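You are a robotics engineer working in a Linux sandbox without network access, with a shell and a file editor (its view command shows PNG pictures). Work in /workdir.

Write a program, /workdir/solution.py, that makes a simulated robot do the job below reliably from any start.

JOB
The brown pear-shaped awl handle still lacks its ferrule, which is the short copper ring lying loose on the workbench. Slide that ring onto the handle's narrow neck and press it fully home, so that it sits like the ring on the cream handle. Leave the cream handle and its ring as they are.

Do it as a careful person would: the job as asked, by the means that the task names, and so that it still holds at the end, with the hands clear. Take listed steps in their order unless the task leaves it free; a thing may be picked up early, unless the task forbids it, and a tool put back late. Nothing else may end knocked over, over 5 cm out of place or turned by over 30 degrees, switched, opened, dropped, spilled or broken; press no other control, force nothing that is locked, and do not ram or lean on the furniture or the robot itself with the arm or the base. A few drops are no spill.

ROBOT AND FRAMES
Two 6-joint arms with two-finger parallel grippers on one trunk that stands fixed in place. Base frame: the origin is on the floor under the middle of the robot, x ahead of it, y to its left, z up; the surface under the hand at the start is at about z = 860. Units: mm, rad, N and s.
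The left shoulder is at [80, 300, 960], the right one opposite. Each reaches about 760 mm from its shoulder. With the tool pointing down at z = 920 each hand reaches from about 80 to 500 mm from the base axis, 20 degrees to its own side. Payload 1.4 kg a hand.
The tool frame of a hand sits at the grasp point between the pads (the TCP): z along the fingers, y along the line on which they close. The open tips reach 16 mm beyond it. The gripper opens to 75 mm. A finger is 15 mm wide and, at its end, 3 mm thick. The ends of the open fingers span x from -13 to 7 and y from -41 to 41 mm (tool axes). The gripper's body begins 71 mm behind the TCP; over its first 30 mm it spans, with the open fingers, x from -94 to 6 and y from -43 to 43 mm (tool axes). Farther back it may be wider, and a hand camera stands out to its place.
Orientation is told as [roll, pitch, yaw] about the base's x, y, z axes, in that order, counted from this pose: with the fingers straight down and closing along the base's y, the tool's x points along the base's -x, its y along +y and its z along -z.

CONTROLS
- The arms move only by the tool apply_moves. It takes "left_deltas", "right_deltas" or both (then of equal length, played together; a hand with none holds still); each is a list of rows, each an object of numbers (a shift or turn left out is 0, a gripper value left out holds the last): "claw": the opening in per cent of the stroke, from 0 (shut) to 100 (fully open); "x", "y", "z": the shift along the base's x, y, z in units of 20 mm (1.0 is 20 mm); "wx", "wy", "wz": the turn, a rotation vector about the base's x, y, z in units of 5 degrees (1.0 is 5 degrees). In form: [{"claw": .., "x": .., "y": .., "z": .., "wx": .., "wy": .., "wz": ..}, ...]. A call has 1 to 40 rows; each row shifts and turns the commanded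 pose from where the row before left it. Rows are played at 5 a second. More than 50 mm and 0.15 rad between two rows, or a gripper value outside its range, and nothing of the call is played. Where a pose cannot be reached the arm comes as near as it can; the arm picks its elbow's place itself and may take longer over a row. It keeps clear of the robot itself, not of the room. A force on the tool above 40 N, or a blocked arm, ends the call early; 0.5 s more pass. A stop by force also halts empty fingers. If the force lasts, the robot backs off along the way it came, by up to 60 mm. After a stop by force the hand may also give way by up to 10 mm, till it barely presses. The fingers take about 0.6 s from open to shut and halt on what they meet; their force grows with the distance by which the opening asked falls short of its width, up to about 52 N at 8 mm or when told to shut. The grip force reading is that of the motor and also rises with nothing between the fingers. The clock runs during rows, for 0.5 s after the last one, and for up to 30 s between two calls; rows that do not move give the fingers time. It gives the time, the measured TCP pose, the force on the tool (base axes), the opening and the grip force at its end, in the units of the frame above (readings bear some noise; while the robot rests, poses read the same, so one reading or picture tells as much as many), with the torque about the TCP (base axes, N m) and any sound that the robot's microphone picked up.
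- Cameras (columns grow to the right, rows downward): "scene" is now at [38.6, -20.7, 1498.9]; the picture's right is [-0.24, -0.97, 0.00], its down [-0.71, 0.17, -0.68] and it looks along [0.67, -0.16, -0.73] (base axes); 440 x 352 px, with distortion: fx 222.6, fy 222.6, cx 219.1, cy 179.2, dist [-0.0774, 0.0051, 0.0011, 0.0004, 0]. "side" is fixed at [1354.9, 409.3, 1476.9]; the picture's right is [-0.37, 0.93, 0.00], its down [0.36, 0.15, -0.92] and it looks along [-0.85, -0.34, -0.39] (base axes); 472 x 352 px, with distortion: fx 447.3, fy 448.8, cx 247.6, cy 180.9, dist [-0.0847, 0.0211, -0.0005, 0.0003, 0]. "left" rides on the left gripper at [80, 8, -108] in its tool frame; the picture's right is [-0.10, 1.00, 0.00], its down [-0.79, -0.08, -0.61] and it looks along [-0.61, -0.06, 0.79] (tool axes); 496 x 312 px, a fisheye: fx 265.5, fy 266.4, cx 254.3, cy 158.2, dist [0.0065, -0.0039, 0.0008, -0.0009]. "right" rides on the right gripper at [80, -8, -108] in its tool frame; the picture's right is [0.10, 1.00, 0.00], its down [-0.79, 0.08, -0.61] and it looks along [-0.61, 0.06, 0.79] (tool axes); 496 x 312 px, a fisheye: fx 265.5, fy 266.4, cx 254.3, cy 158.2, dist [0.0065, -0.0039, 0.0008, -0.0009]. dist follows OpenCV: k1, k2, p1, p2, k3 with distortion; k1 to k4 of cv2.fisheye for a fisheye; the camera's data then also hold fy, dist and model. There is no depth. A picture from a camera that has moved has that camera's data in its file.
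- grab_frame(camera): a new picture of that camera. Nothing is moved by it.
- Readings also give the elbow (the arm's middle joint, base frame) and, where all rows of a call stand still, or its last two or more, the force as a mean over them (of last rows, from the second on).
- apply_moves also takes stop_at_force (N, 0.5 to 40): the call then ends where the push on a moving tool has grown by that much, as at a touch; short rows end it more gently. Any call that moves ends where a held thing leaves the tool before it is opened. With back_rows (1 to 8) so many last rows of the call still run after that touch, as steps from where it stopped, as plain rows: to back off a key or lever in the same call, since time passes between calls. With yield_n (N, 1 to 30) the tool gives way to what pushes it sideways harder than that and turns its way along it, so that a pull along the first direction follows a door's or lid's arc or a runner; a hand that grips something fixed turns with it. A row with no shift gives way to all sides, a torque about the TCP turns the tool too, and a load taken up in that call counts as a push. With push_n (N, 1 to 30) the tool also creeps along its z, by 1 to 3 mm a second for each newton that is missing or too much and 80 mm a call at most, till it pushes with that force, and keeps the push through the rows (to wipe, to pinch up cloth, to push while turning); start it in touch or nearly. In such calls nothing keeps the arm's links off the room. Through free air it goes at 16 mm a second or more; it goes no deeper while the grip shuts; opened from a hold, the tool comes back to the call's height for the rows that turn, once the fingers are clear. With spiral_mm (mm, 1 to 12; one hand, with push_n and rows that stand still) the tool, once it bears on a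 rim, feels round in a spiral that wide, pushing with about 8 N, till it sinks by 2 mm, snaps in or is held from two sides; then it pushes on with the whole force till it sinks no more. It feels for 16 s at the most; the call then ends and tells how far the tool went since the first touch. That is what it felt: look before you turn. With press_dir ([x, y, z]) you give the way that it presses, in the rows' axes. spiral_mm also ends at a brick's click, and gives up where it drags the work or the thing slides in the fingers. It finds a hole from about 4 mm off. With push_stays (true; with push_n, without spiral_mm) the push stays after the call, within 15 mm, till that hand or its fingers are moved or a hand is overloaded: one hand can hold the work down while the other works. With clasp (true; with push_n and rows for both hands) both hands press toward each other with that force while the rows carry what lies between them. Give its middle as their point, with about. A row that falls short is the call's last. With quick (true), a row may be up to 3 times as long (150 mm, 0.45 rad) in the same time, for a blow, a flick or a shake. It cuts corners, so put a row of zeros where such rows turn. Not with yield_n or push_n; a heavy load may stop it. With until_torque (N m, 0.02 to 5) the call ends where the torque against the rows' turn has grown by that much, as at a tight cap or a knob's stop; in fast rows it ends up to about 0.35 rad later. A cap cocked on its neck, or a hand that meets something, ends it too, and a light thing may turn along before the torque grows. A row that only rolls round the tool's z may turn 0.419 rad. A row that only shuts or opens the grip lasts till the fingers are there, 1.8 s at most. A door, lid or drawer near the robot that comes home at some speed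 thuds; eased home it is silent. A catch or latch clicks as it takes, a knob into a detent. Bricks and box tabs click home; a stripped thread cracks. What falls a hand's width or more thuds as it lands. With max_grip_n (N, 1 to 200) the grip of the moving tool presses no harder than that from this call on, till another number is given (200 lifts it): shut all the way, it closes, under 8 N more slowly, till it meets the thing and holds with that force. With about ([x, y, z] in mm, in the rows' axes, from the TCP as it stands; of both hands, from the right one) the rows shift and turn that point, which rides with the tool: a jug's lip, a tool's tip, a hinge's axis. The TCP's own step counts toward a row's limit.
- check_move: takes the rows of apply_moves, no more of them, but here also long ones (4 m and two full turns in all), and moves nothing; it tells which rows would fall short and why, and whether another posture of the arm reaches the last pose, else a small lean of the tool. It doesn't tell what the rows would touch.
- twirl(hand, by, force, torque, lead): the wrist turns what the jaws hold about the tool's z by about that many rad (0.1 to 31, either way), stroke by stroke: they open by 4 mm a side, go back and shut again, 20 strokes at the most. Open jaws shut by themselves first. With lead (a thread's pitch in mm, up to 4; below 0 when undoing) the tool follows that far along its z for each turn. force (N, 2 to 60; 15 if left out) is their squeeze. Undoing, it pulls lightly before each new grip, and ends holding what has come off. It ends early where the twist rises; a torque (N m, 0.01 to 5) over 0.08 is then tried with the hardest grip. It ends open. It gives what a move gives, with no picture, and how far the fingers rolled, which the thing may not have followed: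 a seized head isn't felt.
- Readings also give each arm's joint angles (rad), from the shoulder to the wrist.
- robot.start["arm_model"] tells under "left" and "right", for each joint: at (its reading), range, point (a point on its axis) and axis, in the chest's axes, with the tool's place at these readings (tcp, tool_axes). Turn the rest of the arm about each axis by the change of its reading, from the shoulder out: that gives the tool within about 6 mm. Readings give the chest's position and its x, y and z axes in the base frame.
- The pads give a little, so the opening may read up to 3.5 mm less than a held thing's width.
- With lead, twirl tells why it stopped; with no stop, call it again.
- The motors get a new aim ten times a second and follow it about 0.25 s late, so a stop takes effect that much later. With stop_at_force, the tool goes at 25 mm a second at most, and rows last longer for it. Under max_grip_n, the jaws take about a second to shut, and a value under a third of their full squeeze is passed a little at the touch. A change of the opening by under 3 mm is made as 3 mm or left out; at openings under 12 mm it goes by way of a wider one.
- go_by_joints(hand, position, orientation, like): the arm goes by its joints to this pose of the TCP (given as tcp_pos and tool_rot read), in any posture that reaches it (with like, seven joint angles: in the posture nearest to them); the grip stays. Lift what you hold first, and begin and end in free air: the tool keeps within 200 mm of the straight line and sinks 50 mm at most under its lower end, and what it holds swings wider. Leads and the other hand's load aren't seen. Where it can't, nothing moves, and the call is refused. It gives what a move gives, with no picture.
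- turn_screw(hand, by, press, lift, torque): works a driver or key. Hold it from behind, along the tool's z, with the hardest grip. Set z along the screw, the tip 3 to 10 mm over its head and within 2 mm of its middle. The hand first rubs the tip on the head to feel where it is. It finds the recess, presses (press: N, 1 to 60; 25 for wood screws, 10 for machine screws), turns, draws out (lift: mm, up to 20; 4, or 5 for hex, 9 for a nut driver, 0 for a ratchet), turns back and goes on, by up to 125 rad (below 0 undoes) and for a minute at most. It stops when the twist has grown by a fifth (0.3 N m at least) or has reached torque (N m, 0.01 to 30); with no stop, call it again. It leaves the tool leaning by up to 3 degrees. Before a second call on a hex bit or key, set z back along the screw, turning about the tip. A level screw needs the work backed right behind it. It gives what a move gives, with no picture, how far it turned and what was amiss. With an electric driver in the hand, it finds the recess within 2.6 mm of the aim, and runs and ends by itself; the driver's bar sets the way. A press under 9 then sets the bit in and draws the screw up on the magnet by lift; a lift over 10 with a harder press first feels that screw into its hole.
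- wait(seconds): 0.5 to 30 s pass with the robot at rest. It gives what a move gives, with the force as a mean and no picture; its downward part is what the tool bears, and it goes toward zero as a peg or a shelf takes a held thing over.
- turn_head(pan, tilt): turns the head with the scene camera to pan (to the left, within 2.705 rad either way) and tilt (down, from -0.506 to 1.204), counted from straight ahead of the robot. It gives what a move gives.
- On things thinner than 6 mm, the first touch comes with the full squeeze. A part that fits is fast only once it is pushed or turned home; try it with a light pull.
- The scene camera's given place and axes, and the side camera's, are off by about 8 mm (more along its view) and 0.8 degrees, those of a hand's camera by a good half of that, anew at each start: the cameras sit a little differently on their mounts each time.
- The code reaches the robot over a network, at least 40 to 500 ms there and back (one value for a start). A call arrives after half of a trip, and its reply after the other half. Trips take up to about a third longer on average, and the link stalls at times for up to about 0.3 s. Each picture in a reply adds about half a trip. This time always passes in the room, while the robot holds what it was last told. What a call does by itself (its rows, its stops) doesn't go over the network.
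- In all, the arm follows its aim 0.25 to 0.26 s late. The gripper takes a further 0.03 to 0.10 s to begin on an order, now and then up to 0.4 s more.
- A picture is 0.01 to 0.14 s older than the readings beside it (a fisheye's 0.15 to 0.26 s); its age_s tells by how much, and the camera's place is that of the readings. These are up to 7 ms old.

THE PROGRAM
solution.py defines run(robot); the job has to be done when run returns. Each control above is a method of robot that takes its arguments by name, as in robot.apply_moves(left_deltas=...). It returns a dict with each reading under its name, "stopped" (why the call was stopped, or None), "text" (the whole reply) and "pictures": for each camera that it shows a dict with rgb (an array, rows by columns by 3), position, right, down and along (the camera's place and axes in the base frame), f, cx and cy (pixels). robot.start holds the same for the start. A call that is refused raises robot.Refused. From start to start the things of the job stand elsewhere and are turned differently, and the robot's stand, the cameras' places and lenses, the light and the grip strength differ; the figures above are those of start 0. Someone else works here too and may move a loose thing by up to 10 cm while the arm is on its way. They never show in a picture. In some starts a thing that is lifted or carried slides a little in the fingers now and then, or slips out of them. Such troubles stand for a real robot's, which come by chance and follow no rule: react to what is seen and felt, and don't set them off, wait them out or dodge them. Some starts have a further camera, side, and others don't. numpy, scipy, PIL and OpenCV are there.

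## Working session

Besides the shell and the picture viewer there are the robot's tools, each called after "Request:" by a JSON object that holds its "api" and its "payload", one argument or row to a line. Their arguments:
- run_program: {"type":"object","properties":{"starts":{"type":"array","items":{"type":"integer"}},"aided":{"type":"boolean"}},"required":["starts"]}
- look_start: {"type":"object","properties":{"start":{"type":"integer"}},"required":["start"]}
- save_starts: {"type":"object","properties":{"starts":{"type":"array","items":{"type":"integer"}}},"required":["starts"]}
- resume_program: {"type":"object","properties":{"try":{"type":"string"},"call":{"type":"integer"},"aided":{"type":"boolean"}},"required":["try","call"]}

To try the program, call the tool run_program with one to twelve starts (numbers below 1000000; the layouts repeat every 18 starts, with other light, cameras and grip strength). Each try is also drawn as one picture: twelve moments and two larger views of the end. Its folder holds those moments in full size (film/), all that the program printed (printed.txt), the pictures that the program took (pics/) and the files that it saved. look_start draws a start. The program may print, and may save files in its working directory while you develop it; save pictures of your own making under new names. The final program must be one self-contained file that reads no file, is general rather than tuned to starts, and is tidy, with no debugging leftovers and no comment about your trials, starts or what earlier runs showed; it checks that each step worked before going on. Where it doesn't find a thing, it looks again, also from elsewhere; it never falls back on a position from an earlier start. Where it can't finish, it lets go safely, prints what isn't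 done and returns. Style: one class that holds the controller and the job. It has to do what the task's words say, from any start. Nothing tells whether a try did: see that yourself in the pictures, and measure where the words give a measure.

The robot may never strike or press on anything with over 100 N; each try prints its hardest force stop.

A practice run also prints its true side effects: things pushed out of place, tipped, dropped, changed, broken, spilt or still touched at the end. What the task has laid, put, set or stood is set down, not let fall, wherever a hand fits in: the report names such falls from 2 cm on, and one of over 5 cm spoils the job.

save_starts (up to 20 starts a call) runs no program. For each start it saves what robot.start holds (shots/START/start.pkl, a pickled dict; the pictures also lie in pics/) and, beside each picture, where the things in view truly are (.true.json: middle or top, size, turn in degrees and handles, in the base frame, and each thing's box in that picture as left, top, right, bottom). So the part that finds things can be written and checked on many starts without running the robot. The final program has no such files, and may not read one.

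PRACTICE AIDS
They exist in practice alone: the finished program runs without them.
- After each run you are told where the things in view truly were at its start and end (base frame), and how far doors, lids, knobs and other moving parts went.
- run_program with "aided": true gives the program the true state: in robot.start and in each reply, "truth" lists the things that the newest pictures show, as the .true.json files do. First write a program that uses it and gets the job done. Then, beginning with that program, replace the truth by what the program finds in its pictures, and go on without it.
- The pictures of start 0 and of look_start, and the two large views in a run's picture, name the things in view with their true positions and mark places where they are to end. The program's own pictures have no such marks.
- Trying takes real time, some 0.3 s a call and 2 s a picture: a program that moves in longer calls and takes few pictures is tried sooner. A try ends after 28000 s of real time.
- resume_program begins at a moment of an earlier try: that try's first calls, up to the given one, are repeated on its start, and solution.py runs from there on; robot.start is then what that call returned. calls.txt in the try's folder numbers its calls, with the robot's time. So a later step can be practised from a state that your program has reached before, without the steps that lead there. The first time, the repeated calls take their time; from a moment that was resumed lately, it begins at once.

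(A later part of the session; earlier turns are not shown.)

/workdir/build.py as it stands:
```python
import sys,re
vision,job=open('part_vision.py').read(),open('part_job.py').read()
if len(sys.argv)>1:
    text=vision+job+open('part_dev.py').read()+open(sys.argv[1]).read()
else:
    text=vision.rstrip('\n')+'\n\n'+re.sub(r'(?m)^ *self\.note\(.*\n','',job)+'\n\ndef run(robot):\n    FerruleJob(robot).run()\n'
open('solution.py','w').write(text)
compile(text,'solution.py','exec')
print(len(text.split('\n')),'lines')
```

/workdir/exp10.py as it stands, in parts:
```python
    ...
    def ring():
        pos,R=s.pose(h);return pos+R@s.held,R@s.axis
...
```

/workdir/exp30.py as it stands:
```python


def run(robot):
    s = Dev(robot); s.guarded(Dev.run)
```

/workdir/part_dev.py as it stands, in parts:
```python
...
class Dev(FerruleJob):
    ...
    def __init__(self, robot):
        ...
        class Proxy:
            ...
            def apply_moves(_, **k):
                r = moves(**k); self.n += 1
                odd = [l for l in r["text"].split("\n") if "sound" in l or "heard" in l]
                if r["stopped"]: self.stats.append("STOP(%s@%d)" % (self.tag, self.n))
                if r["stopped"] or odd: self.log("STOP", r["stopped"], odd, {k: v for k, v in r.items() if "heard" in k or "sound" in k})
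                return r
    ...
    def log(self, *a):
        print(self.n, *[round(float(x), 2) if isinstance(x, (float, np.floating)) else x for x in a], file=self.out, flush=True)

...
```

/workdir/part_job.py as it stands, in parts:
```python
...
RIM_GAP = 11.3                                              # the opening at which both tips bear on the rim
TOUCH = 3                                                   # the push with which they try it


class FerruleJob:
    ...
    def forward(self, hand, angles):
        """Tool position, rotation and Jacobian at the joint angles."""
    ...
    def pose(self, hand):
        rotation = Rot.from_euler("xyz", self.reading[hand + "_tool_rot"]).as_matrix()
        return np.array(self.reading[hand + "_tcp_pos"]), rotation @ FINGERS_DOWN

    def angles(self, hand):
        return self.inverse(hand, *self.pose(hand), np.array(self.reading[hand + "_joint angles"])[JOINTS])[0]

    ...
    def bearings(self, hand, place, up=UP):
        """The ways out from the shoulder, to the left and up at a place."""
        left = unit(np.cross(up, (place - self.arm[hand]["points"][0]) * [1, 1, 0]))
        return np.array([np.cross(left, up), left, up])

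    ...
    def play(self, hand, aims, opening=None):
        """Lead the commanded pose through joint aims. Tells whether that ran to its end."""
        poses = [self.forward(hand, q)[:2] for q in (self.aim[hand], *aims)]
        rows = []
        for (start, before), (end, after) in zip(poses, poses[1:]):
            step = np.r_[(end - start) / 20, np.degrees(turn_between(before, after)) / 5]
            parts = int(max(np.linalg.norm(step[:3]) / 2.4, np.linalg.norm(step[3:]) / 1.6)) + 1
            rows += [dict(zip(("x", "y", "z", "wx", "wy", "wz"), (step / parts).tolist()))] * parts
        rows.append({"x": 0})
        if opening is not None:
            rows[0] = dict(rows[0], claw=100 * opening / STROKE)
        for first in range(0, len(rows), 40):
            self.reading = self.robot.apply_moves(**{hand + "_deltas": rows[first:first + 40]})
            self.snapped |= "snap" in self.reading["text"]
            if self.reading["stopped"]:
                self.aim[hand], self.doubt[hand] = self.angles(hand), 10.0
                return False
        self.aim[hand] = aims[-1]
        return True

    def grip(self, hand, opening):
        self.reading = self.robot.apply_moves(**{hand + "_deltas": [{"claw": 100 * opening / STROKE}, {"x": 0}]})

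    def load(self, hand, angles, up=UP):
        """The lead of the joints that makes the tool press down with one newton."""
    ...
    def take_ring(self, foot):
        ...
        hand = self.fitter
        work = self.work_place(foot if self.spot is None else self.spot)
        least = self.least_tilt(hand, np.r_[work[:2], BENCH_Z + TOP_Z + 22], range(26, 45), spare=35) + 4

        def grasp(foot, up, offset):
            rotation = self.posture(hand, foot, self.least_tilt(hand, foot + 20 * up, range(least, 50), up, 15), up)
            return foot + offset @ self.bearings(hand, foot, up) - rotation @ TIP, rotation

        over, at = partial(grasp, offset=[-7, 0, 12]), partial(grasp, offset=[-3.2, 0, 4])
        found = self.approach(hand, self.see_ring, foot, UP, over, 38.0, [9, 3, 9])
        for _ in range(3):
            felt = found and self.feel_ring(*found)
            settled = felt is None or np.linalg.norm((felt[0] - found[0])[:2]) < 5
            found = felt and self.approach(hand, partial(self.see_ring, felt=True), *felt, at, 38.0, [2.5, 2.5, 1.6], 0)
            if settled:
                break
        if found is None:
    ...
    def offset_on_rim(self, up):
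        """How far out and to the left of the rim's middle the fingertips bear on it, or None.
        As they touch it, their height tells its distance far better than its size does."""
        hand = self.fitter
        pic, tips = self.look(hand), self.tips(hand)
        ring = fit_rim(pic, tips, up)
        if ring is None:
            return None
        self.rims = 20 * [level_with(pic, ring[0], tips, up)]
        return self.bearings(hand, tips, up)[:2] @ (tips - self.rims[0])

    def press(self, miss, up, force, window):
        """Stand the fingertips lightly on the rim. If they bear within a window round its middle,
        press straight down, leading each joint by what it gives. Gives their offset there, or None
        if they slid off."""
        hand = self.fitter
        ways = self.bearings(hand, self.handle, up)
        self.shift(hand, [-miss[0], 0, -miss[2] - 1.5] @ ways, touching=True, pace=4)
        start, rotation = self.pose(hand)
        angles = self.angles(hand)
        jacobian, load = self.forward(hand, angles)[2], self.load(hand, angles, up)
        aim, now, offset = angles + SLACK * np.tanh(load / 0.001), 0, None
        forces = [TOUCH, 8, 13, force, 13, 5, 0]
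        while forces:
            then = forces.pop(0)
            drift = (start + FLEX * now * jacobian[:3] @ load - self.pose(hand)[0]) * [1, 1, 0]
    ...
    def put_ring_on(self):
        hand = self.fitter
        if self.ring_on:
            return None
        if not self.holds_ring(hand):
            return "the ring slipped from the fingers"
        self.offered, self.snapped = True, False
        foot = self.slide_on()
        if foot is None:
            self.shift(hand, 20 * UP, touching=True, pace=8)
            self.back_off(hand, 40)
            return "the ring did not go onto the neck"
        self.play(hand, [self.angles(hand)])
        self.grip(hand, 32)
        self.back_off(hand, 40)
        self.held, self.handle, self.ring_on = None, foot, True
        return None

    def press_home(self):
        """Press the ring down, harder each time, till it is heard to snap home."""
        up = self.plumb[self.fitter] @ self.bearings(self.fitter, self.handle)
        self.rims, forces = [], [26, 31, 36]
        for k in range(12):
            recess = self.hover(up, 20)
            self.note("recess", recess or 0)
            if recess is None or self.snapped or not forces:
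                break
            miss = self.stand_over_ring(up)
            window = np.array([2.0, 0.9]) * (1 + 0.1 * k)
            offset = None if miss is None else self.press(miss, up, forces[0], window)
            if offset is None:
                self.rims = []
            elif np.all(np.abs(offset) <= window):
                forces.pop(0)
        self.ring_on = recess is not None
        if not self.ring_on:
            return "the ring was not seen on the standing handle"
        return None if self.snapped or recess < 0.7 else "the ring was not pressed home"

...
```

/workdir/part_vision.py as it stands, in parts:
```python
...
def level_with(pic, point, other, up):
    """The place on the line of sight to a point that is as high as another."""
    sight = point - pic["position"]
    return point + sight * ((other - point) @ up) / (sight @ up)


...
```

```bash
cd /workdir && python3 - <<'E'
import glob,re,numpy as np
rows=[]
for f in sorted(glob.glob('runs/03[0-9]_*/log.txt')+glob.glob('runs/04*/log.txt')):
    for l in open(f):
        m=re.match(r'(\d+)\s+mv (\w+) \[(.*?)\] err \[(.*?)\]',l)
        if m:
            e=np.array(m[4].split(),float); rows.append((np.linalg.norm(e),f,l.strip()[:110]))
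rows.sort(key=lambda r:-r[0])
print(len(rows))
k=0
for r in rows:
    if '041_start314' in r[1]: continue
    print(round(r[0],1),r[1][5:20],r[2]); k+=1
    if k>25: break
E
```

```text
4708
417.8 039_start301/lo 263    mv right [  74.5 -372.4 -142.7] err [-81.1 384.3 142.4] [13.2 44.5 40.3] r 569 z 964 w 74.9
371.5 039_start301/lo 235    mv right [  75.8 -330.9 -130.2] err [-77.3 338.9 131.1] [11.2 41.  35.4] r 562 z 974 w 74.9
344.1 039_start301/lo 265    mv right [-123.9 -266.7 -176.4] err [122.8 268.4 176.8] [19.7 42.4 47.3] r 349 z 930 w 74.9
142.5 039_start301/lo 232    mv right [ -8.8 149.7 -24.8] err [   8.9 -140.1   24.5] [ -1.3   1.5 -20.4] r 400 z 1080 w 74.9
141.0 039_start301/lo 249    mv right [ -4.7 147.4 -22.3] err [   4.4 -139.2   21.8] [ -1.6   2.4 -20.2] r 400 z 1080 w 74.9
140.8 039_start301/lo 261    mv right [  18.8 -129.2  -25.6] err [-22.5 136.2  27.5] [-1.3  3.4 20.6] r 400 z 1080 w 74.9
133.1 039_start301/lo 260    mv right [  14.  -136.5  -23.7] err [-16.3 129.6  25.6] [-1.2  3.6 19.5] r 400 z 1080 w 74.9
129.7 039_start301/lo 256    mv right [  11.  -126.5  -23.3] err [-15.9 126.5  23.7] [-1.   3.6 18.9] r 400 z 1080 w 74.9
122.8 039_start301/lo 258    mv right [ 15.1 128.9 -23.7] err [ -16.8 -119.3   23.7] [ -2.1   3.1 -16.8] r 400 z 1080 w 74.9
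119.1 039_start301/lo 252    mv right [  11.1 -107.3  -20.5] err [-13.  116.5  21.1] [-0.8  3.4 17.3] r 400 z 1080 w 74.9
110.3 039_start301/lo 247    mv right [   8.7 -107.7  -22.2] err [ -8.7 107.7  22.3] [-0.6  2.7 15.7] r 400 z 1080 w 74.9
109.9 039_start301/lo 251    mv right [   6.5 -116.1  -21.8] err [ -8.7 107.6  20.5] [-0.7  3.4 15.9] r 400 z 1080 w 74.9
108.4 039_start301/lo 230    mv right [   6.1 -105.3  -24.8] err [ -6.1 105.3  24.8] [-0.7  1.9 15.1] r 400 z 1080 w 74.9
107.6 039_start301/lo 234    mv right [   3.1 -115.   -24.5] err [ -4.2 104.6  24.8] [-0.9  2.1 15.3] r 400 z 1080 w 74.9
90.4 039_start301/lo 242    mv right [104.5 204.  -84.6] err [-44.3 -72.3  31.2] [-3.  11.8 -7.1] r 536 z 990 w 74.9
86.8 039_start301/lo 225    mv right [ 96.5 199.  -82.7] err [-37.2 -73.7  26.8] [-2.7 10.8 -8.1] r 533 z 997 w 74.9
54.4 039_start301/lo 244    mv right [-6.7  0.   7.4] err [-40.  -33.6  15.3]  r 463 z 1029 w 74.9
51.4 039_start301/lo 227    mv right [-6.5  0.1  7.6] err [-34.3 -33.3  18.8]  r 468 z 1031 w 74.9
45.6 039_start301/lo 228    mv right [-40.4  64.7  29.2] err [-16.2 -34.7  24.8] [-1.1  1.7 -4.9] r 400 z 1080 w 74.9
44.1 039_start301/lo 245    mv right [-29.9  61.1  35.5] err [-19.9 -32.5  22.2] [-1.2  2.4 -4.4] r 400 z 1080 w 74.9
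40.7 039_start301/lo 254    mv right [ 27.   21.5 -21.1] err [-31.1 -12.   23.3] [-1.6  3.1 -1.2] r 400 z 1080 w 74.9
14.0 039_start301/lo 84    mv right [ 15.8  -1.  -13.6] err [ 0.4  7.3 11.9] [ 0.9 -1.   2.2] r 642 z 918 w 74.9
13.9 039_start301/lo 64    mv right [ 11.5  -1.5 -13.1] err [-0.1  4.2 13.3] [ 0.5 -1.2  1. ] r 637 z 923 w 74.9
13.1 039_start301/lo 238    mv right [ 24.7  23.4 -24. ] err [-11.    1.4  -7. ] [-0.1  1.9  0.3] r 400 z 1080 w 74.9
12.7 039_start301/lo 78    mv right [ 10.2  -1.6 -12.9] err [ 0.2  5.9 11.3] [ 0.8 -0.7  1.6] r 636 z 922 w 74.9
12.6 039_start301/lo 160    mv right [ 16.8   0.5 -12.8] err [-0.5  5.1 11.5] [ 0.6 -0.4  1. ] r 642 z 919 w 74.9
```

```bash
cd /workdir && awk '$1>=218 && $1<=270' runs/039_start301/log.txt | grep -v "handle?" | cut -c1-210 | head -90
```

```text
218    mv right [ -25.1 -134.2    2.8] err [ 1.2 -1.7 -1.7] [-0.   0.4 -0.4] r 400 z 1080 w 74.9
218 == end fetch_handle the handle was not brought within reach t 299.8
218 trouble the handle was not brought within reach
218 == locate_handle
219    mv left [  -2.  -132.5    7.7] err [-0.3 -0.2  0.9] [-0.2  0.1 -0.1] r 615 z 904 w 14.9
219 == search
220    mv right [-26.4 138.3   1.7] err [-1.   1.4  0.9] [ 0.1 -0.1  0.2] r 400 z 1080 w 74.9
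222    mv right [ -24.4 -138.7   -0.9] err [-1.8 -0.6  0.3] [-0.5 -0.  -0.6] r 400 z 1080 w 74.9
223 == end search (array([635.7, -36.6, 861.5]), 'right') t 308.1
223 == end locate_handle None t 308.1
223 == fetch_ring
223 == end fetch_ring None t 308.1
223 == fetch_handle
224    mv left [ 0.   0.7 -1. ] err [ 0.2  1.1 -0.2] [-0.  -0.1  0.1] r 615 z 904 w 14.9
224 == take_handle
225    mv right [ 96.5 199.  -82.7] err [-37.2 -73.7  26.8] [-2.7 10.8 -8.1] r 533 z 997 w 74.9
226 handle [678.2  -8.  834.6] [ 1.2 -5.2] 0.14 true [636. -38. 900.] 0
227    mv right [-6.5  0.1  7.6] err [-34.3 -33.3  18.8]  r 468 z 1031 w 74.9
227 == end take_handle None t 315.4
227 == search
228    mv right [-40.4  64.7  29.2] err [-16.2 -34.7  24.8] [-1.1  1.7 -4.9] r 400 z 1080 w 74.9
230    mv right [   6.1 -105.3  -24.8] err [ -6.1 105.3  24.8] [-0.7  1.9 15.1] r 400 z 1080 w 74.9
232    mv right [ -8.8 149.7 -24.8] err [   8.9 -140.1   24.5] [ -1.3   1.5 -20.4] r 400 z 1080 w 74.9
234    mv right [   3.1 -115.   -24.5] err [ -4.2 104.6  24.8] [-0.9  2.1 15.3] r 400 z 1080 w 74.9
234 == end search (array([ 703.1, -509.4,  861.6]), 'right') t 322.4
234 == take_handle
235    mv right [  75.8 -330.9 -130.2] err [-77.3 338.9 131.1] [11.2 41.  35.4] r 562 z 974 w 74.9
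236 handle [ 604.  -556.9  770.4] [3.3 3.2] 0.14 true [636. -38. 900.] 0
237    mv right [-3.8  0.2  9.3] err [  0.7   2.2 -11. ]  r 373 z 1114 w 74.9
237 == end take_handle None t 325.3
237 == search
238    mv right [ 24.7  23.4 -24. ] err [-11.    1.4  -7. ] [-0.1  1.9  0.3] r 400 z 1080 w 74.9
240    mv right [ -14.1 -139.1    7. ] err [-9.   0.1 -4.8] [ 0.4  1.4 -0. ] r 400 z 1080 w 74.9
241 == end search (array([639.8, -32.4, 858.1]), 'right') t 330.0
241 == take_handle
242    mv right [104.5 204.  -84.6] err [-44.3 -72.3  31.2] [-3.  11.8 -7.1] r 536 z 990 w 74.9
243 handle [688.3  -4.1 829.7] [ 0.2 -4.7] 0.12 true [636. -38. 900.] 0
244    mv right [-6.7  0.   7.4] err [-40.  -33.6  15.3]  r 463 z 1029 w 74.9
244 == end take_handle None t 335.4
244 == search
245    mv right [-29.9  61.1  35.5] err [-19.9 -32.5  22.2] [-1.2  2.4 -4.4] r 400 z 1080 w 74.9
247    mv right [   8.7 -107.7  -22.2] err [ -8.7 107.7  22.3] [-0.6  2.7 15.7] r 400 z 1080 w 74.9
249    mv right [ -4.7 147.4 -22.3] err [   4.4 -139.2   21.8] [ -1.6   2.4 -20.2] r 400 z 1080 w 74.9
251    mv right [   6.5 -116.1  -21.8] err [ -8.7 107.6  20.5] [-0.7  3.4 15.9] r 400 z 1080 w 74.9
251 == end search (None, None) t 342.2
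252    mv right [  11.1 -107.3  -20.5] err [-13.  116.5  21.1] [-0.8  3.4 17.3] r 400 z 1080 w 74.9
252 == end fetch_handle the handle was not brought within reach t 343.2
252 trouble the handle was not brought within reach
252 == locate_handle
253    mv left [-0.4 -1.   0.7] err [-0.8  0.2 -1.2] [-0.1  0.2  0. ] r 615 z 904 w 14.9
253 == search
254    mv right [ 27.   21.5 -21.1] err [-31.1 -12.   23.3] [-1.6  3.1 -1.2] r 400 z 1080 w 74.9
256    mv right [  11.  -126.5  -23.3] err [-15.9 126.5  23.7] [-1.   3.6 18.9] r 400 z 1080 w 74.9
258    mv right [ 15.1 128.9 -23.7] err [ -16.8 -119.3   23.7] [ -2.1   3.1 -16.8] r 400 z 1080 w 74.9
260    mv right [  14.  -136.5  -23.7] err [-16.3 129.6  25.6] [-1.2  3.6 19.5] r 400 z 1080 w 74.9
260 == end search (array([ 711.5, -511.7,  855.9]), 'right') t 350.6
260 == end locate_handle None t 350.6
260 == fetch_ring
261    mv right [  18.8 -129.2  -25.6] err [-22.5 136.2  27.5] [-1.3  3.4 20.6] r 400 z 1080 w 74.9
261 == end fetch_ring None t 351.6
261 == fetch_handle
262    mv left [-24.  123.2   0.8] err [ 0.1  1.6 -1.6] [0.2 0.3 0.1] r 603 z 904 w 14.9
262 == take_handle
263    mv right [  74.5 -372.4 -142.7] err [-81.1 384.3 142.4] [13.2 44.5 40.3] r 569 z 964 w 74.9
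264 handle [ 637.6 -582.5  742.7] [1.1 1.8] 0.15 true [636. -38. 900.] 0
264 miss [ 426.9 -257.8 -316.4]
265    mv right [-123.9 -266.7 -176.4] err [122.8 268.4 176.8] [19.7 42.4 47.3] r 349 z 930 w 74.9
266 handle [ 657.5 -601.2  720.3] [0.  0.5] 0.14 true [636. -38. 900.] 0
267    mv right [-3.5  0.3  9.4] err [  2.5   0.3 -10.1]  r 344 z 1116 w 74.9
267 == end take_handle None t 359.4
267 == search
268    mv right [ 52.2 -15.9 -26.9] err [-8.5 -0.2 -5. ] [-0.1  1.2  0.1] r 400 z 1080 w 74.9
269 == end search (array([646.8, -27.5, 857.7]), 'right') t 361.2
269 == take_handle
270    mv right [150.3  19.4 -88.6] err [-9.2 -1.3 -4.4] [-0.4  0.8  0.3] r 542 z 986 w 74.9
```

```bash
cd /workdir && cp solution.py sol_forced_left.py && cat > solution.py <<'E'
def run(robot):
    print(robot.start["text"][:1500])
    print(robot.start["stopped"])
    for d in ({"y":-2.0},{"y":-2.0},{"z":2.0}):
        r=robot.apply_moves(right_deltas=[d,{"x":0}])
        print(r["right_tcp_pos"], r["stopped"], r["text"][:300].replace("\n"," | "))
E
ls runs/039_start301; sed -n 222,236p runs/039_start301/calls.txt
```

```text
calls.txt
data.pkl
film
film.png
log.txt
pics
printed.txt
solution.py
222 308.1 s apply_moves
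223 308.4 s grab_frame
224 310.4 s apply_moves
225 312.7 s apply_moves
226 313.0 s grab_frame
227 315.4 s apply_moves
228 317.4 s apply_moves
229 317.7 s grab_frame
230 319.0 s apply_moves
231 319.4 s grab_frame
232 320.8 s apply_moves
233 321.0 s grab_frame
234 322.4 s apply_moves
235 323.5 s apply_moves
236 323.7 s grab_frame
```

Request:
{"api": "resume_program", "payload": {
  "try": "039_start301",
  "call": 230
}}

```text
start 301: the program ran to its end; ended at 323 s after 3 calls; force stops 0; side effects: ferrule is still touched; picture: runs/042_start301/film.png
truly, at the start (base frame, mm): walnut awl handle middle [675.0, -44.0, 900.0], turned 58.0 degrees; caliper slider middle [505.0, -351.0, 864.0], slid to -0.0 (shut 0.0, open 120.0); sliding caliper middle [554.0, -314.0, 863.0], turned 45.0 degrees; half-inch copper pipe middle [580.0, -361.0, 868.0], turned -134.0 degrees; steel awl shaft middle [636.0, -381.0, 862.0], turned -45.0 degrees; copper ferrule middle [552.0, -57.0, 867.0], turned -135.0 degrees; pencil middle [686.0, -233.0, 864.0], turned -50.0 degrees; steel awl shaft middle [672.0, -417.0, 862.0], turned 140.0 degrees; paint brush middle [583.0, -548.0, 868.0], turned -45.0 degrees; cherry blank middle [742.0, -184.0, 880.0], turned -48.0 degrees; wooden mallet middle [781.0, -477.0, 890.0], turned -135.0 degrees; maple blank middle [792.0, -127.0, 880.0], turned -43.0 degrees
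truly, at the end (base frame, mm): walnut awl handle middle [636.0, -38.0, 900.0], turned 45.0 degrees; copper ferrule middle [553.0, -55.0, 886.0], turned -140.0 degrees; pencil middle [686.0, -233.0, 864.0], turned -50.0 degrees; cherry blank middle [742.0, -184.0, 880.0], turned -48.0 degrees; maple blank middle [792.0, -127.0, 880.0], turned -43.0 degrees; sliding caliper middle [554.0, -314.0, 863.0], turned 45.0 degrees; caliper slider middle [505.0, -351.0, 864.0], slid to -0.0 (shut 0.0, open 120.0); half-inch copper pipe middle [580.0, -361.0, 868.0], turned -134.0 degrees; steel awl shaft middle [636.0, -381.0, 862.0], turned -45.0 degrees; steel awl shaft middle [672.0, -417.0, 862.0], turned 140.0 degrees; maple awl handle middle [849.0, -297.0, 900.0], turned -135.0 degrees; copper ferrule middle [849.0, -297.0, 933.0], turned -135.0 degrees; round-nose scraper middle [927.0, -148.0, 877.0], turned -47.0 degrees; parting tool middle [975.0, -100.0, 877.0], turned -44.0 degrees; paint brush middle [583.0, -548.0, 868.0], turned -45.0 degrees; spindle gouge middle [1024.0, -52.0, 877.0], turned -46.0 degrees
truly, parts that move: caliper slider slides from 0 (shut) to 120 (open) mm: -0 at the start, -0 to -0 on the way, -0 at the end
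t: 319.0
left_tcp_pos: [557.2, -63.5, 904.6]
left_tool_rot: [0.025, -0.698, -0.646]
left_wrist_force: [-2.5, 2.1, -0.5]
left_moment: [-0.04, 0.01, 0.0]
left_grip_width: 14.9
left_finger_force: 52.2
left_joint angles: [0.637, 1.011, 0.0, 0.735, 0.698, 1.588, -0.007]
left_elbow: [256.0, 155.2, 1099.8]
right_tcp_pos: [420.8, -181.5, 1104.9]
right_tool_rot: [-0.017, -0.387, 0.321]
right_wrist_force: [-4.2, -2.1, -3.5]
right_moment: [0.06, -0.06, -0.01]
right_grip_width: 74.9
right_finger_force: 0.0
right_joint angles: [0.325, 0.386, 0.0, 0.841, 1.527, 1.588, 0.002]
right_elbow: [173.0, -261.9, 1204.8]
right hand out of reach, approached as far as the arm can: row 1 (row 1: joint 4 at its end (1 is at the shoulder); short by 38.0 mm and 0.07 rad)
right joints allow a turn about the tool's z of: [2.094, -2.094]
chest position: [-0.0, 0.1, 959.9]
chest axes: [[1.0, 0.0, 0.0], [0.0, 1.0, 0.0], [0.0, 0.0, 1.0]]
head pan, tilt: [0.173, 0.646]
None
[422.6, -221.7, 1098.7] None t: 320.3 | left_tcp_pos: [557.2, -63.5, 904.6] | left_tool_rot: [0.025, -0.698, -0.646] | left_wrist_force: [-2.6, 1.1, -0.6] | left_moment: [-0.01, 0.04, 0.01] | left_grip_width: 14.9 | left_finger_force: 52.3 | left_joint angles: [0.637, 1.011, 0.0, 0.735, 0.698, 1.588, -0.007] | left_elbow: [256.0, 155.2, 1099.8
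[422.9, -261.6, 1100.3] None t: 321.5 | left_tcp_pos: [557.2, -63.5, 904.6] | left_tool_rot: [0.025, -0.698, -0.646] | left_wrist_force: [-2.7, 1.8, 0.5] | left_moment: [-0.03, 0.04, -0.01] | left_grip_width: 14.9 | left_finger_force: 52.3 | left_joint angles: [0.637, 1.011, 0.0, 0.735, 0.698, 1.588, -0.007] | left_elbow: [256.0, 155.2, 1099.8
[420.6, -261.3, 1109.8] None t: 322.5 | left_tcp_pos: [557.2, -63.5, 904.5] | left_tool_rot: [0.025, -0.698, -0.646] | left_wrist_force: [-2.8, 2.7, -0.7] | left_moment: [-0.02, 0.01, -0.03] | left_grip_width: 14.9 | left_finger_force: 52.1 | left_joint angles: [0.637, 1.011, 0.0, 0.735, 0.698, 1.588, -0.007] | left_elbow: [256.0, 155.2, 1099.
```

```bash
cd /workdir && cp part_job.py part_job_v8.py && python3 - <<'E'
s=open('part_job.py').read()
def rep(a,b):
    global s
    assert s.count(a)==1,(a,s.count(a))
    s=s.replace(a,b)
rep('''        self.rims = 20 * [level_with(pic, ring[0], tips, up)]
        return self.bearings(hand, tips, up)[:2] @ (tips - self.rims[0])
''','''        middle = level_with(pic, ring[0], tips, up)
        self.rims = 20 * [middle + TOUCH_GIVE * up]
        return self.bearings(hand, tips, up)[:2] @ (tips - middle)
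''')
rep('''TOUCH = 3                                                   # the push with which they try it
''','''TOUCH, TOUCH_GIVE = 3, 2.0                                  # their push to try it, and how far that reads
''')
rep("-miss[2] - 1.5] @ ways","-miss[2] - 1.0] @ ways")
rep("np.array([2.0, 0.9])","np.array([2.5, 0.9])")
rep("offset=[-7, 0, 12]","offset=[-11, 0, 13]")
rep('"the ring slipped from the fingers"','"the ring is no longer in the fingers"')
rep('''            if self.reading["stopped"]:
                self.aim[hand], self.doubt[hand] = self.angles(hand), 10.0
                return False
        self.aim[hand] = aims[-1]
        return True
''','''            if self.reading["stopped"]:
                self.reset_aim(hand)
                return False
        self.aim[hand] = aims[-1]
        return True

    def reset_aim(self, hand):
        """After a call that ended early, the command is about where the arm has got to."""
        self.aim[hand], self.doubt[hand] = self.angles(hand), 10.0
''')
rep('''            return False
        self.doubt[hand] += 0.01''','''            return False
        if np.linalg.norm(self.forward(hand, path[-1])[0] - self.pose(hand)[0]) > 25:
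            self.reset_aim(hand)
            return False
        self.doubt[hand] += 0.01''')
open('part_job.py','w').write(s)
d=open('part_dev.py').read()
d=d.replace('''                if r["stopped"]: self.stats''','''                short = [l for l in r["text"].split("\\n") if "as far as" in l or "short by" in l]
                if short: self.log("SHORT", short); self.stats.append("SHORT(%s@%d)" % (self.tag, self.n))
                if r["stopped"]: self.stats''')
open('part_dev.py','w').write(d)
E
python3 build.py exp30.py
```

```text
1423 lines
```

Request:
{"api": "run_program", "payload": {
  "starts": [320,321,322,323,324,325,332,333,337],
  "aided": true
}}

```text
start 320: the program ran to its end; ended at 218 s after 167 calls; force stops 0; side effects: none; picture: runs/043_start320/film.png
truly, at the start (base frame, mm): walnut awl handle middle [605.0, 35.0, 900.0], turned 153.0 degrees; caliper slider middle [505.0, -351.0, 864.0], slid to -0.0 (shut 0.0, open 120.0); sliding caliper middle [554.0, -314.0, 863.0], turned 45.0 degrees; half-inch copper pipe middle [580.0, -361.0, 868.0], turned -134.0 degrees; copper ferrule middle [552.0, -57.0, 867.0], turned -135.0 degrees; paint brush middle [583.0, -548.0, 868.0], turned -45.0 degrees; pencil middle [686.0, -233.0, 864.0], turned -50.0 degrees; steel awl shaft middle [672.0, -417.0, 862.0], turned 140.0 degrees; cherry blank middle [742.0, -184.0, 880.0], turned -48.0 degrees
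truly, at the end (base frame, mm): walnut awl handle middle [609.0, 28.0, 900.0], turned 163.0 degrees; caliper slider middle [505.0, -351.0, 864.0], slid to -0.0 (shut 0.0, open 120.0); sliding caliper middle [554.0, -314.0, 863.0], turned 45.0 degrees; half-inch copper pipe middle [580.0, -361.0, 868.0], turned -134.0 degrees; steel awl shaft middle [636.0, -381.0, 862.0], turned -45.0 degrees; pencil middle [686.0, -233.0, 864.0], turned -50.0 degrees; copper ferrule middle [609.0, 28.0, 933.0], turned -112.0 degrees; steel awl shaft middle [672.0, -417.0, 862.0], turned 140.0 degrees; cherry blank middle [742.0, -184.0, 880.0], turned -48.0 degrees; paint brush middle [583.0, -548.0, 868.0], turned -45.0 degrees; wooden mallet middle [781.0, -477.0, 890.0], turned -135.0 degrees; maple blank middle [792.0, -127.0, 880.0], turned -43.0 degrees; copper ferrule middle [849.0, -297.0, 933.0], turned -135.0 degrees; maple awl handle middle [849.0, -297.0, 900.0], turned -135.0 degrees
truly, parts that move: caliper slider slides from 0 (shut) to 120 (open) mm: -0 at the start, -0 to -0 on the way, -0 at the end
The ring is pressed home.
F-3 G 8/4:3 9/6:-8 r0.9 L3.7,-0.3 r1.5 L-0.1,-0.3 r0.5 G

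start 321: the program ran to its end; ended at 170 s after 122 calls; force stops 0; side effects: none; picture: runs/043_start321/film.png
truly, at the start (base frame, mm): walnut awl handle middle [617.0, -24.0, 900.0], turned -131.0 degrees; caliper slider middle [505.0, -351.0, 864.0], slid to -0.0 (shut 0.0, open 120.0); sliding caliper middle [554.0, -314.0, 863.0], turned 45.0 degrees; half-inch copper pipe middle [580.0, -361.0, 868.0], turned -134.0 degrees; steel awl shaft middle [636.0, -381.0, 862.0], turned -45.0 degrees; copper ferrule middle [552.0, -57.0, 867.0], turned -135.0 degrees; pencil middle [686.0, -233.0, 864.0], turned -50.0 degrees; steel awl shaft middle [672.0, -417.0, 862.0], turned 140.0 degrees; paint brush middle [583.0, -548.0, 868.0], turned -45.0 degrees; cherry blank middle [742.0, -184.0, 880.0], turned -48.0 degrees; wooden mallet middle [781.0, -477.0, 890.0], turned -135.0 degrees; maple blank middle [792.0, -127.0, 880.0], turned -43.0 degrees; maple awl handle middle [849.0, -297.0, 900.0], turned -135.0 degrees
truly, at the end (base frame, mm): walnut awl handle middle [615.0, -22.0, 900.0], turned -131.0 degrees; caliper slider middle [505.0, -351.0, 864.0], slid to -0.0 (shut 0.0, open 120.0); sliding caliper middle [554.0, -314.0, 863.0], turned 45.0 degrees; half-inch copper pipe middle [580.0, -361.0, 868.0], turned -134.0 degrees; steel awl shaft middle [636.0, -381.0, 862.0], turned -45.0 degrees; pencil middle [686.0, -233.0, 864.0], turned -50.0 degrees; steel awl shaft middle [672.0, -417.0, 862.0], turned 140.0 degrees; copper ferrule middle [615.0, -22.0, 933.0], turned -126.0 degrees; cherry blank middle [742.0, -184.0, 880.0], turned -48.0 degrees; paint brush middle [583.0, -548.0, 868.0], turned -45.0 degrees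; wooden mallet middle [781.0, -477.0, 890.0], turned -135.0 degrees; maple blank middle [792.0, -127.0, 880.0], turned -43.0 degrees; copper ferrule middle [849.0, -297.0, 933.0], turned -135.0 degrees; maple awl handle middle [849.0, -297.0, 900.0], turned -135.0 degrees
truly, parts that move: caliper slider slides from 0 (shut) to 120 (open) mm: -0 at the start, -0 to -0 on the way, -0 at the end
The ring is pressed home.
F-2 G 8/4:-9 r1.7 L1.6,0.1 r0.6 G

start 322: the program ran to its end; ended at 222 s after 135 calls; force stops 0; side effects: none; picture: runs/043_start322/film.png
truly, at the start (base frame, mm): walnut awl handle middle [679.0, 173.0, 900.0], turned 53.0 degrees; caliper slider middle [541.0, -316.0, 864.0], slid to -0.0 (shut 0.0, open 120.0); sliding caliper middle [590.0, -279.0, 863.0], turned 45.0 degrees; half-inch copper pipe middle [615.0, -325.0, 868.0], turned -134.0 degrees; steel awl shaft middle [671.0, -346.0, 862.0], turned -45.0 degrees; paint brush middle [619.0, -513.0, 868.0], turned -45.0 degrees; steel awl shaft middle [707.0, -382.0, 862.0], turned 140.0 degrees; pencil middle [721.0, -198.0, 864.0], turned -50.0 degrees; copper ferrule middle [587.0, -21.0, 867.0], turned -135.0 degrees; cherry blank middle [778.0, -148.0, 880.0], turned -48.0 degrees; wooden mallet middle [817.0, -442.0, 890.0], turned -135.0 degrees
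truly, at the end (base frame, mm): walnut awl handle middle [685.0, 171.0, 900.0], turned 56.0 degrees; caliper slider middle [541.0, -316.0, 864.0], slid to -0.0 (shut 0.0, open 120.0); sliding caliper middle [590.0, -279.0, 863.0], turned 45.0 degrees; half-inch copper pipe middle [615.0, -325.0, 868.0], turned -134.0 degrees; copper ferrule middle [685.0, 171.0, 933.0], turned -114.0 degrees; steel awl shaft middle [671.0, -346.0, 862.0], turned -45.0 degrees; steel awl shaft middle [707.0, -382.0, 862.0], turned 140.0 degrees; pencil middle [721.0, -198.0, 864.0], turned -50.0 degrees; paint brush middle [619.0, -513.0, 868.0], turned -45.0 degrees; cherry blank middle [778.0, -148.0, 880.0], turned -48.0 degrees; wooden mallet middle [817.0, -442.0, 890.0], turned -135.0 degrees
truly, parts that move: caliper slider slides from 0 (shut) to 120 (open) mm: -0 at the start, -0 to -0 on the way, -0 at the end; speed dial turns from 0 (shut) to 270 (open) degrees: 0 at the start, 0 to 0 on the way, 0 at the end
The ring is pressed home.
F-1 G 8/4:-10 r1.2 L1.7,0.3 r0.3 G

start 323: the program ran to its end; ended at 261 s after 167 calls; force stops 0; side effects: none; picture: runs/043_start323/film.png
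truly, at the start (base frame, mm): walnut awl handle middle [678.0, 141.0, 900.0], turned 32.0 degrees; caliper slider middle [505.0, -280.0, 864.0], slid to -0.0 (shut 0.0, open 120.0); sliding caliper middle [554.0, -243.0, 863.0], turned 45.0 degrees; half-inch copper pipe middle [580.0, -290.0, 868.0], turned -134.0 degrees; steel awl shaft middle [636.0, -311.0, 862.0], turned -45.0 degrees; paint brush middle [583.0, -477.0, 868.0], turned -45.0 degrees; steel awl shaft middle [672.0, -346.0, 862.0], turned 140.0 degrees; pencil middle [686.0, -163.0, 864.0], turned -50.0 degrees; copper ferrule middle [552.0, 14.0, 867.0], turned -135.0 degrees; wooden mallet middle [781.0, -407.0, 890.0], turned -135.0 degrees; cherry blank middle [742.0, -113.0, 880.0], turned -48.0 degrees
truly, at the end (base frame, mm): walnut awl handle middle [690.0, 135.0, 900.0], turned 32.0 degrees; caliper slider middle [505.0, -280.0, 864.0], slid to -0.0 (shut 0.0, open 120.0); sliding caliper middle [554.0, -243.0, 863.0], turned 45.0 degrees; half-inch copper pipe middle [580.0, -290.0, 868.0], turned -134.0 degrees; steel awl shaft middle [636.0, -311.0, 862.0], turned -45.0 degrees; copper ferrule middle [690.0, 135.0, 933.0], turned -111.0 degrees; steel awl shaft middle [672.0, -346.0, 862.0], turned 140.0 degrees; paint brush middle [583.0, -477.0, 868.0], turned -45.0 degrees; pencil middle [686.0, -163.0, 864.0], turned -50.0 degrees; wooden mallet middle [781.0, -407.0, 890.0], turned -135.0 degrees; cherry blank middle [742.0, -113.0, 880.0], turned -48.0 degrees; copper ferrule middle [849.0, -226.0, 933.0], turned -135.0 degrees; maple awl handle middle [849.0, -226.0, 900.0], turned -135.0 degrees; maple blank middle [792.0, -57.0, 880.0], turned -43.0 degrees
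truly, parts that move: caliper slider slides from 0 (shut) to 120 (open) mm: -0 at the start, -0 to -0 on the way, -0 at the end
The ring is pressed home.
F-0 G 8/4:-10 r1.1 L3.4,0.8 r1.5 L-0.8,-0.2 r0.6 G

start 324: the program ran to its end; ended at 186 s after 131 calls; force stops 0; side effects: none; picture: runs/043_start324/film.png
truly, at the start (base frame, mm): walnut awl handle middle [479.0, 62.0, 900.0], turned 128.0 degrees; copper ferrule middle [530.0, -150.0, 867.0], turned -90.0 degrees; sliding caliper middle [714.0, -330.0, 863.0], turned 90.0 degrees; caliper slider middle [706.0, -391.0, 864.0], slid to -0.0 (shut 0.0, open 120.0); speed dial middle [682.0, 444.0, 967.0], turned to 0.0 degrees (shut 0.0, open 270.0); lathe switch middle [687.0, 492.0, 965.0], turned to -16.0 degrees (shut -16.0, open 16.0); pencil middle [750.0, -180.0, 864.0], turned -5.0 degrees; half-inch copper pipe middle [765.0, -345.0, 868.0], turned -89.0 degrees; cherry blank middle [755.0, -105.0, 880.0], turned -3.0 degrees; steel awl shaft middle [819.0, -320.0, 862.0], turned 0.0 degrees; maple blank middle [750.0, -30.0, 880.0], turned 2.0 degrees; spindle gouge middle [861.0, 187.0, 877.0], turned -1.0 degrees
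truly, at the end (base frame, mm): walnut awl handle middle [483.0, 56.0, 900.0], turned 125.0 degrees; copper ferrule middle [483.0, 56.0, 933.0], turned -77.0 degrees; speed dial middle [682.0, 444.0, 967.0], turned to 0.0 degrees (shut 0.0, open 270.0); lathe switch middle [687.0, 492.0, 965.0], turned to -16.0 degrees (shut -16.0, open 16.0); sliding caliper middle [714.0, -330.0, 863.0], turned 90.0 degrees; caliper slider middle [706.0, -391.0, 864.0], slid to -0.0 (shut 0.0, open 120.0); pencil middle [750.0, -180.0, 864.0], turned -5.0 degrees; half-inch copper pipe middle [765.0, -345.0, 868.0], turned -89.0 degrees; cherry blank middle [755.0, -105.0, 880.0], turned -3.0 degrees; steel awl shaft middle [819.0, -320.0, 862.0], turned 0.0 degrees; spindle gouge middle [861.0, 187.0, 877.0], turned -1.0 degrees; maple blank middle [750.0, -30.0, 880.0], turned 2.0 degrees; tailstock screw handwheel middle [799.0, 560.0, 1129.0], turned to -0.0 degrees (shut 0.0, open 360.0)
truly, parts that move: caliper slider slides from 0 (shut) to 120 (open) mm: -0 at the start, -0 to -0 on the way, -0 at the end; speed dial turns from 0 (shut) to 270 (open) degrees: 0 at the start, 0 to 0 on the way, 0 at the end; lathe switch turns from -16 (shut) to 16 (open) degrees: -16 at the start, -16 to -16 on the way, -16 at the end; tailstock screw handwheel turns from 0 (shut) to 360 (open) degrees: -0 at the start, -0 to -0 on the way, -0 at the end
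The ring is pressed home.
F-2 G 8/4:-11 r1.7 L-1.4,-0.3 r1.0 G

start 325: the program ran to its end; ended at 257 s after 191 calls; force stops 0; side effects: none; picture: runs/043_start325/film.png
truly, at the start (base frame, mm): walnut awl handle middle [639.0, 102.0, 900.0], turned -87.0 degrees; caliper slider middle [505.0, -351.0, 864.0], slid to -0.0 (shut 0.0, open 120.0); sliding caliper middle [554.0, -314.0, 863.0], turned 45.0 degrees; half-inch copper pipe middle [580.0, -361.0, 868.0], turned -134.0 degrees; steel awl shaft middle [636.0, -381.0, 862.0], turned -45.0 degrees; copper ferrule middle [552.0, -57.0, 867.0], turned -135.0 degrees; pencil middle [686.0, -233.0, 864.0], turned -50.0 degrees; steel awl shaft middle [672.0, -417.0, 862.0], turned 140.0 degrees; paint brush middle [583.0, -548.0, 868.0], turned -45.0 degrees; cherry blank middle [742.0, -184.0, 880.0], turned -48.0 degrees; wooden mallet middle [781.0, -477.0, 890.0], turned -135.0 degrees; maple blank middle [792.0, -127.0, 880.0], turned -43.0 degrees
truly, at the end (base frame, mm): walnut awl handle middle [640.0, 98.0, 900.0], turned -88.0 degrees; caliper slider middle [505.0, -351.0, 864.0], slid to -0.0 (shut 0.0, open 120.0); sliding caliper middle [554.0, -314.0, 863.0], turned 45.0 degrees; half-inch copper pipe middle [580.0, -361.0, 868.0], turned -134.0 degrees; steel awl shaft middle [636.0, -381.0, 862.0], turned -45.0 degrees; copper ferrule middle [640.0, 98.0, 933.0], turned -115.0 degrees; pencil middle [686.0, -233.0, 864.0], turned -50.0 degrees; steel awl shaft middle [672.0, -417.0, 862.0], turned 140.0 degrees; cherry blank middle [742.0, -184.0, 880.0], turned -48.0 degrees; paint brush middle [583.0, -548.0, 868.0], turned -45.0 degrees; wooden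 mallet middle [781.0, -477.0, 890.0], turned -135.0 degrees; maple blank middle [792.0, -127.0, 880.0], turned -43.0 degrees; copper ferrule middle [849.0, -297.0, 933.0], turned -135.0 degrees; maple awl handle middle [849.0, -297.0, 900.0], turned -135.0 degrees
truly, parts that move: caliper slider slides from 0 (shut) to 120 (open) mm: -0 at the start, -0 to -0 on the way, -0 at the end
The ring is pressed home.
F-2 G G G G 8/4:-8 r1.1 L0.6,-0.1 r0.5 G

start 332: the program ran to its end; ended at 201 s after 150 calls; force stops 0; side effects: none; picture: runs/043_start332/film.png
truly, at the start (base frame, mm): walnut awl handle middle [675.0, -12.0, 900.0], turned 101.0 degrees; caliper slider middle [505.0, -351.0, 864.0], slid to -0.0 (shut 0.0, open 120.0); sliding caliper middle [554.0, -314.0, 863.0], turned 45.0 degrees; half-inch copper pipe middle [580.0, -361.0, 868.0], turned -134.0 degrees; steel awl shaft middle [636.0, -381.0, 862.0], turned -45.0 degrees; copper ferrule middle [552.0, -57.0, 867.0], turned -135.0 degrees; pencil middle [686.0, -233.0, 864.0], turned -50.0 degrees; steel awl shaft middle [672.0, -417.0, 862.0], turned 140.0 degrees; paint brush middle [583.0, -548.0, 868.0], turned -45.0 degrees; cherry blank middle [742.0, -184.0, 880.0], turned -48.0 degrees; wooden mallet middle [781.0, -477.0, 890.0], turned -135.0 degrees; maple blank middle [792.0, -127.0, 880.0], turned -43.0 degrees
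truly, at the end (base frame, mm): walnut awl handle middle [674.0, -16.0, 900.0], turned 101.0 degrees; caliper slider middle [505.0, -351.0, 864.0], slid to -0.0 (shut 0.0, open 120.0); sliding caliper middle [554.0, -314.0, 863.0], turned 45.0 degrees; half-inch copper pipe middle [580.0, -361.0, 868.0], turned -134.0 degrees; steel awl shaft middle [636.0, -381.0, 862.0], turned -45.0 degrees; pencil middle [686.0, -233.0, 864.0], turned -50.0 degrees; steel awl shaft middle [672.0, -417.0, 862.0], turned 140.0 degrees; cherry blank middle [742.0, -184.0, 880.0], turned -48.0 degrees; copper ferrule middle [674.0, -16.0, 933.0], turned -124.0 degrees; paint brush middle [583.0, -548.0, 868.0], turned -45.0 degrees; wooden mallet middle [781.0, -477.0, 890.0], turned -135.0 degrees; copper ferrule middle [849.0, -297.0, 933.0], turned -135.0 degrees; maple blank middle [792.0, -127.0, 880.0], turned -43.0 degrees; maple awl handle middle [849.0, -297.0, 900.0], turned -135.0 degrees
truly, parts that move: caliper slider slides from 0 (shut) to 120 (open) mm: -0 at the start, -0 to -0 on the way, -0 at the end
The ring is pressed home.
F-1 G 8/4:-10 r1.5 r1.6 L0.2,0.4 r0.5 G

start 333: the program ran to its end; ended at 210 s after 141 calls; force stops 0; side effects: none; picture: runs/043_start333/film.png
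truly, at the start (base frame, mm): walnut awl handle middle [693.0, 38.0, 900.0], turned -147.0 degrees; caliper slider middle [541.0, -316.0, 864.0], slid to -0.0 (shut 0.0, open 120.0); sliding caliper middle [590.0, -279.0, 863.0], turned 45.0 degrees; half-inch copper pipe middle [615.0, -325.0, 868.0], turned -134.0 degrees; steel awl shaft middle [671.0, -346.0, 862.0], turned -45.0 degrees; paint brush middle [619.0, -513.0, 868.0], turned -45.0 degrees; steel awl shaft middle [707.0, -382.0, 862.0], turned 140.0 degrees; copper ferrule middle [587.0, -21.0, 867.0], turned -135.0 degrees; pencil middle [721.0, -198.0, 864.0], turned -50.0 degrees; cherry blank middle [778.0, -148.0, 880.0], turned -48.0 degrees; wooden mallet middle [817.0, -442.0, 890.0], turned -135.0 degrees
truly, at the end (base frame, mm): walnut awl handle middle [695.0, 36.0, 900.0], turned -148.0 degrees; caliper slider middle [541.0, -316.0, 864.0], slid to -0.0 (shut 0.0, open 120.0); sliding caliper middle [590.0, -279.0, 863.0], turned 45.0 degrees; half-inch copper pipe middle [615.0, -325.0, 868.0], turned -134.0 degrees; steel awl shaft middle [671.0, -346.0, 862.0], turned -45.0 degrees; steel awl shaft middle [707.0, -382.0, 862.0], turned 140.0 degrees; pencil middle [721.0, -198.0, 864.0], turned -50.0 degrees; paint brush middle [619.0, -513.0, 868.0], turned -45.0 degrees; copper ferrule middle [695.0, 36.0, 933.0], turned -120.0 degrees; cherry blank middle [778.0, -148.0, 880.0], turned -48.0 degrees; wooden mallet middle [817.0, -442.0, 890.0], turned -135.0 degrees
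truly, parts that move: caliper slider slides from 0 (shut) to 120 (open) mm: -0 at the start, -0 to -0 on the way, -0 at the end
The ring is pressed home.
F3 G 8/4:-10 r1.3 L-0.0,-0.3 r0.2 G

start 337: the program ran to its end; ended at 235 s after 176 calls; force stops 0; side effects: none; picture: runs/043_start337/film.png
truly, at the start (base frame, mm): walnut awl handle middle [675.0, -44.0, 900.0], turned 58.0 degrees; caliper slider middle [505.0, -351.0, 864.0], slid to -0.0 (shut 0.0, open 120.0); sliding caliper middle [554.0, -314.0, 863.0], turned 45.0 degrees; half-inch copper pipe middle [580.0, -361.0, 868.0], turned -134.0 degrees; copper ferrule middle [552.0, -57.0, 867.0], turned -135.0 degrees; pencil middle [686.0, -233.0, 864.0], turned -50.0 degrees; steel awl shaft middle [672.0, -417.0, 862.0], turned 140.0 degrees; paint brush middle [583.0, -548.0, 868.0], turned -45.0 degrees; cherry blank middle [742.0, -184.0, 880.0], turned -48.0 degrees; wooden mallet middle [781.0, -477.0, 890.0], turned -135.0 degrees; maple blank middle [792.0, -127.0, 880.0], turned -43.0 degrees
truly, at the end (base frame, mm): walnut awl handle middle [676.0, -49.0, 900.0], turned 59.0 degrees; caliper slider middle [505.0, -351.0, 864.0], slid to -0.0 (shut 0.0, open 120.0); sliding caliper middle [554.0, -314.0, 863.0], turned 45.0 degrees; half-inch copper pipe middle [580.0, -361.0, 868.0], turned -134.0 degrees; steel awl shaft middle [636.0, -381.0, 862.0], turned -45.0 degrees; pencil middle [686.0, -233.0, 864.0], turned -50.0 degrees; steel awl shaft middle [672.0, -417.0, 862.0], turned 140.0 degrees; copper ferrule middle [676.0, -49.0, 933.0], turned -125.0 degrees; cherry blank middle [742.0, -184.0, 880.0], turned -48.0 degrees; paint brush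 middle [583.0, -548.0, 868.0], turned -45.0 degrees; wooden mallet middle [781.0, -477.0, 890.0], turned -135.0 degrees; copper ferrule middle [849.0, -297.0, 933.0], turned -135.0 degrees; maple blank middle [792.0, -127.0, 880.0], turned -43.0 degrees; maple awl handle middle [849.0, -297.0, 900.0], turned -135.0 degrees
truly, parts that move: caliper slider slides from 0 (shut) to 120 (open) mm: -0 at the start, -0 to -0 on the way, -0 at the end
The ring is pressed home.
F-2 G 8/4:4 9/6:-11 r1.0 L3.7,-0.0 r1.6 L0.6,-0.3 r0.4 G G
```

```bash
cd /workdir && python3 build.py && awk 'length>116 {print FILENAME": "FNR": "length": "$0}' solution.py; python3 - <<'E'
import ast,re
src=open('/workdir/solution.py').read()
t=ast.parse(src)
names=[n.name for n in ast.walk(t) if isinstance(n,(ast.FunctionDef,ast.ClassDef))]
for n in t.body:
    if isinstance(n,ast.Assign):
        names+= [x.id for tg in n.targets for x in ast.walk(tg) if isinstance(x,ast.Name)]
for n in set(names):
    if len(re.findall(r'\b'+n+r'\b',src))<2: print('unused',n)
# unused locals
for f in ast.walk(t):
    if isinstance(f,ast.FunctionDef):
        st={x.id for x in ast.walk(f) if isinstance(x,ast.Name) and isinstance(x.ctx,ast.Store)}|{a.arg for a in f.args.args}
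        ld={x.id for x in ast.walk(f) if isinstance(x,ast.Name) and isinstance(x.ctx,ast.Load)}
        u=st-ld-{'_','self'}
        if u: print(f.name,u)
attrs=set(re.findall(r'self\.(\w+)',src))
for a in attrs:
    if len(re.findall(r'self\.'+a+r'\b',src))<2 and a not in names: print('attr',a)
E
grep -n "note" solution.py
```

```text
1306 lines
solution.py: 229: 118:         camera, drift = moved(camera, swing, move[:3] + camera["position"] - swing @ camera["position"]), drift + move
solution.py: 350: 119:         slope = slopes(pic, points, normals, [*np.eye(3), *(np.radians(np.cross(h, points - middle)) for h in hinges)])
solution.py: 376: 117:     doubts = np.maximum(0.7 - wall[:, 0] + wall[:, 1], 0) + np.maximum(0.2 - rim.mean(1) + wall @ [0.6, 0.3, 0.1], 0)
solution.py: 402: 120:     layers = [1 - top - wall, bore, bore * across, bore * across ** 2, rim, rim * across, rim * beyond(RING_H) / RING_R]
solution.py: 637: 122:             path.append(self.inverse(hand, start + share * (position - start), turn(share * swing) @ before, path[-1])[0])
solution.py: 909: 120:             found = felt and self.approach(hand, partial(self.see_ring, felt=True), *felt, at, 38.0, [2.5, 2.5, 1.6], 0)
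solution.py: 992: 122:             seen = self.see_handle(self.look(hand), position + turned @ (waist - WAIST_Z * axis), turned @ axis, 3.5, 2.0)
unused __init__
```

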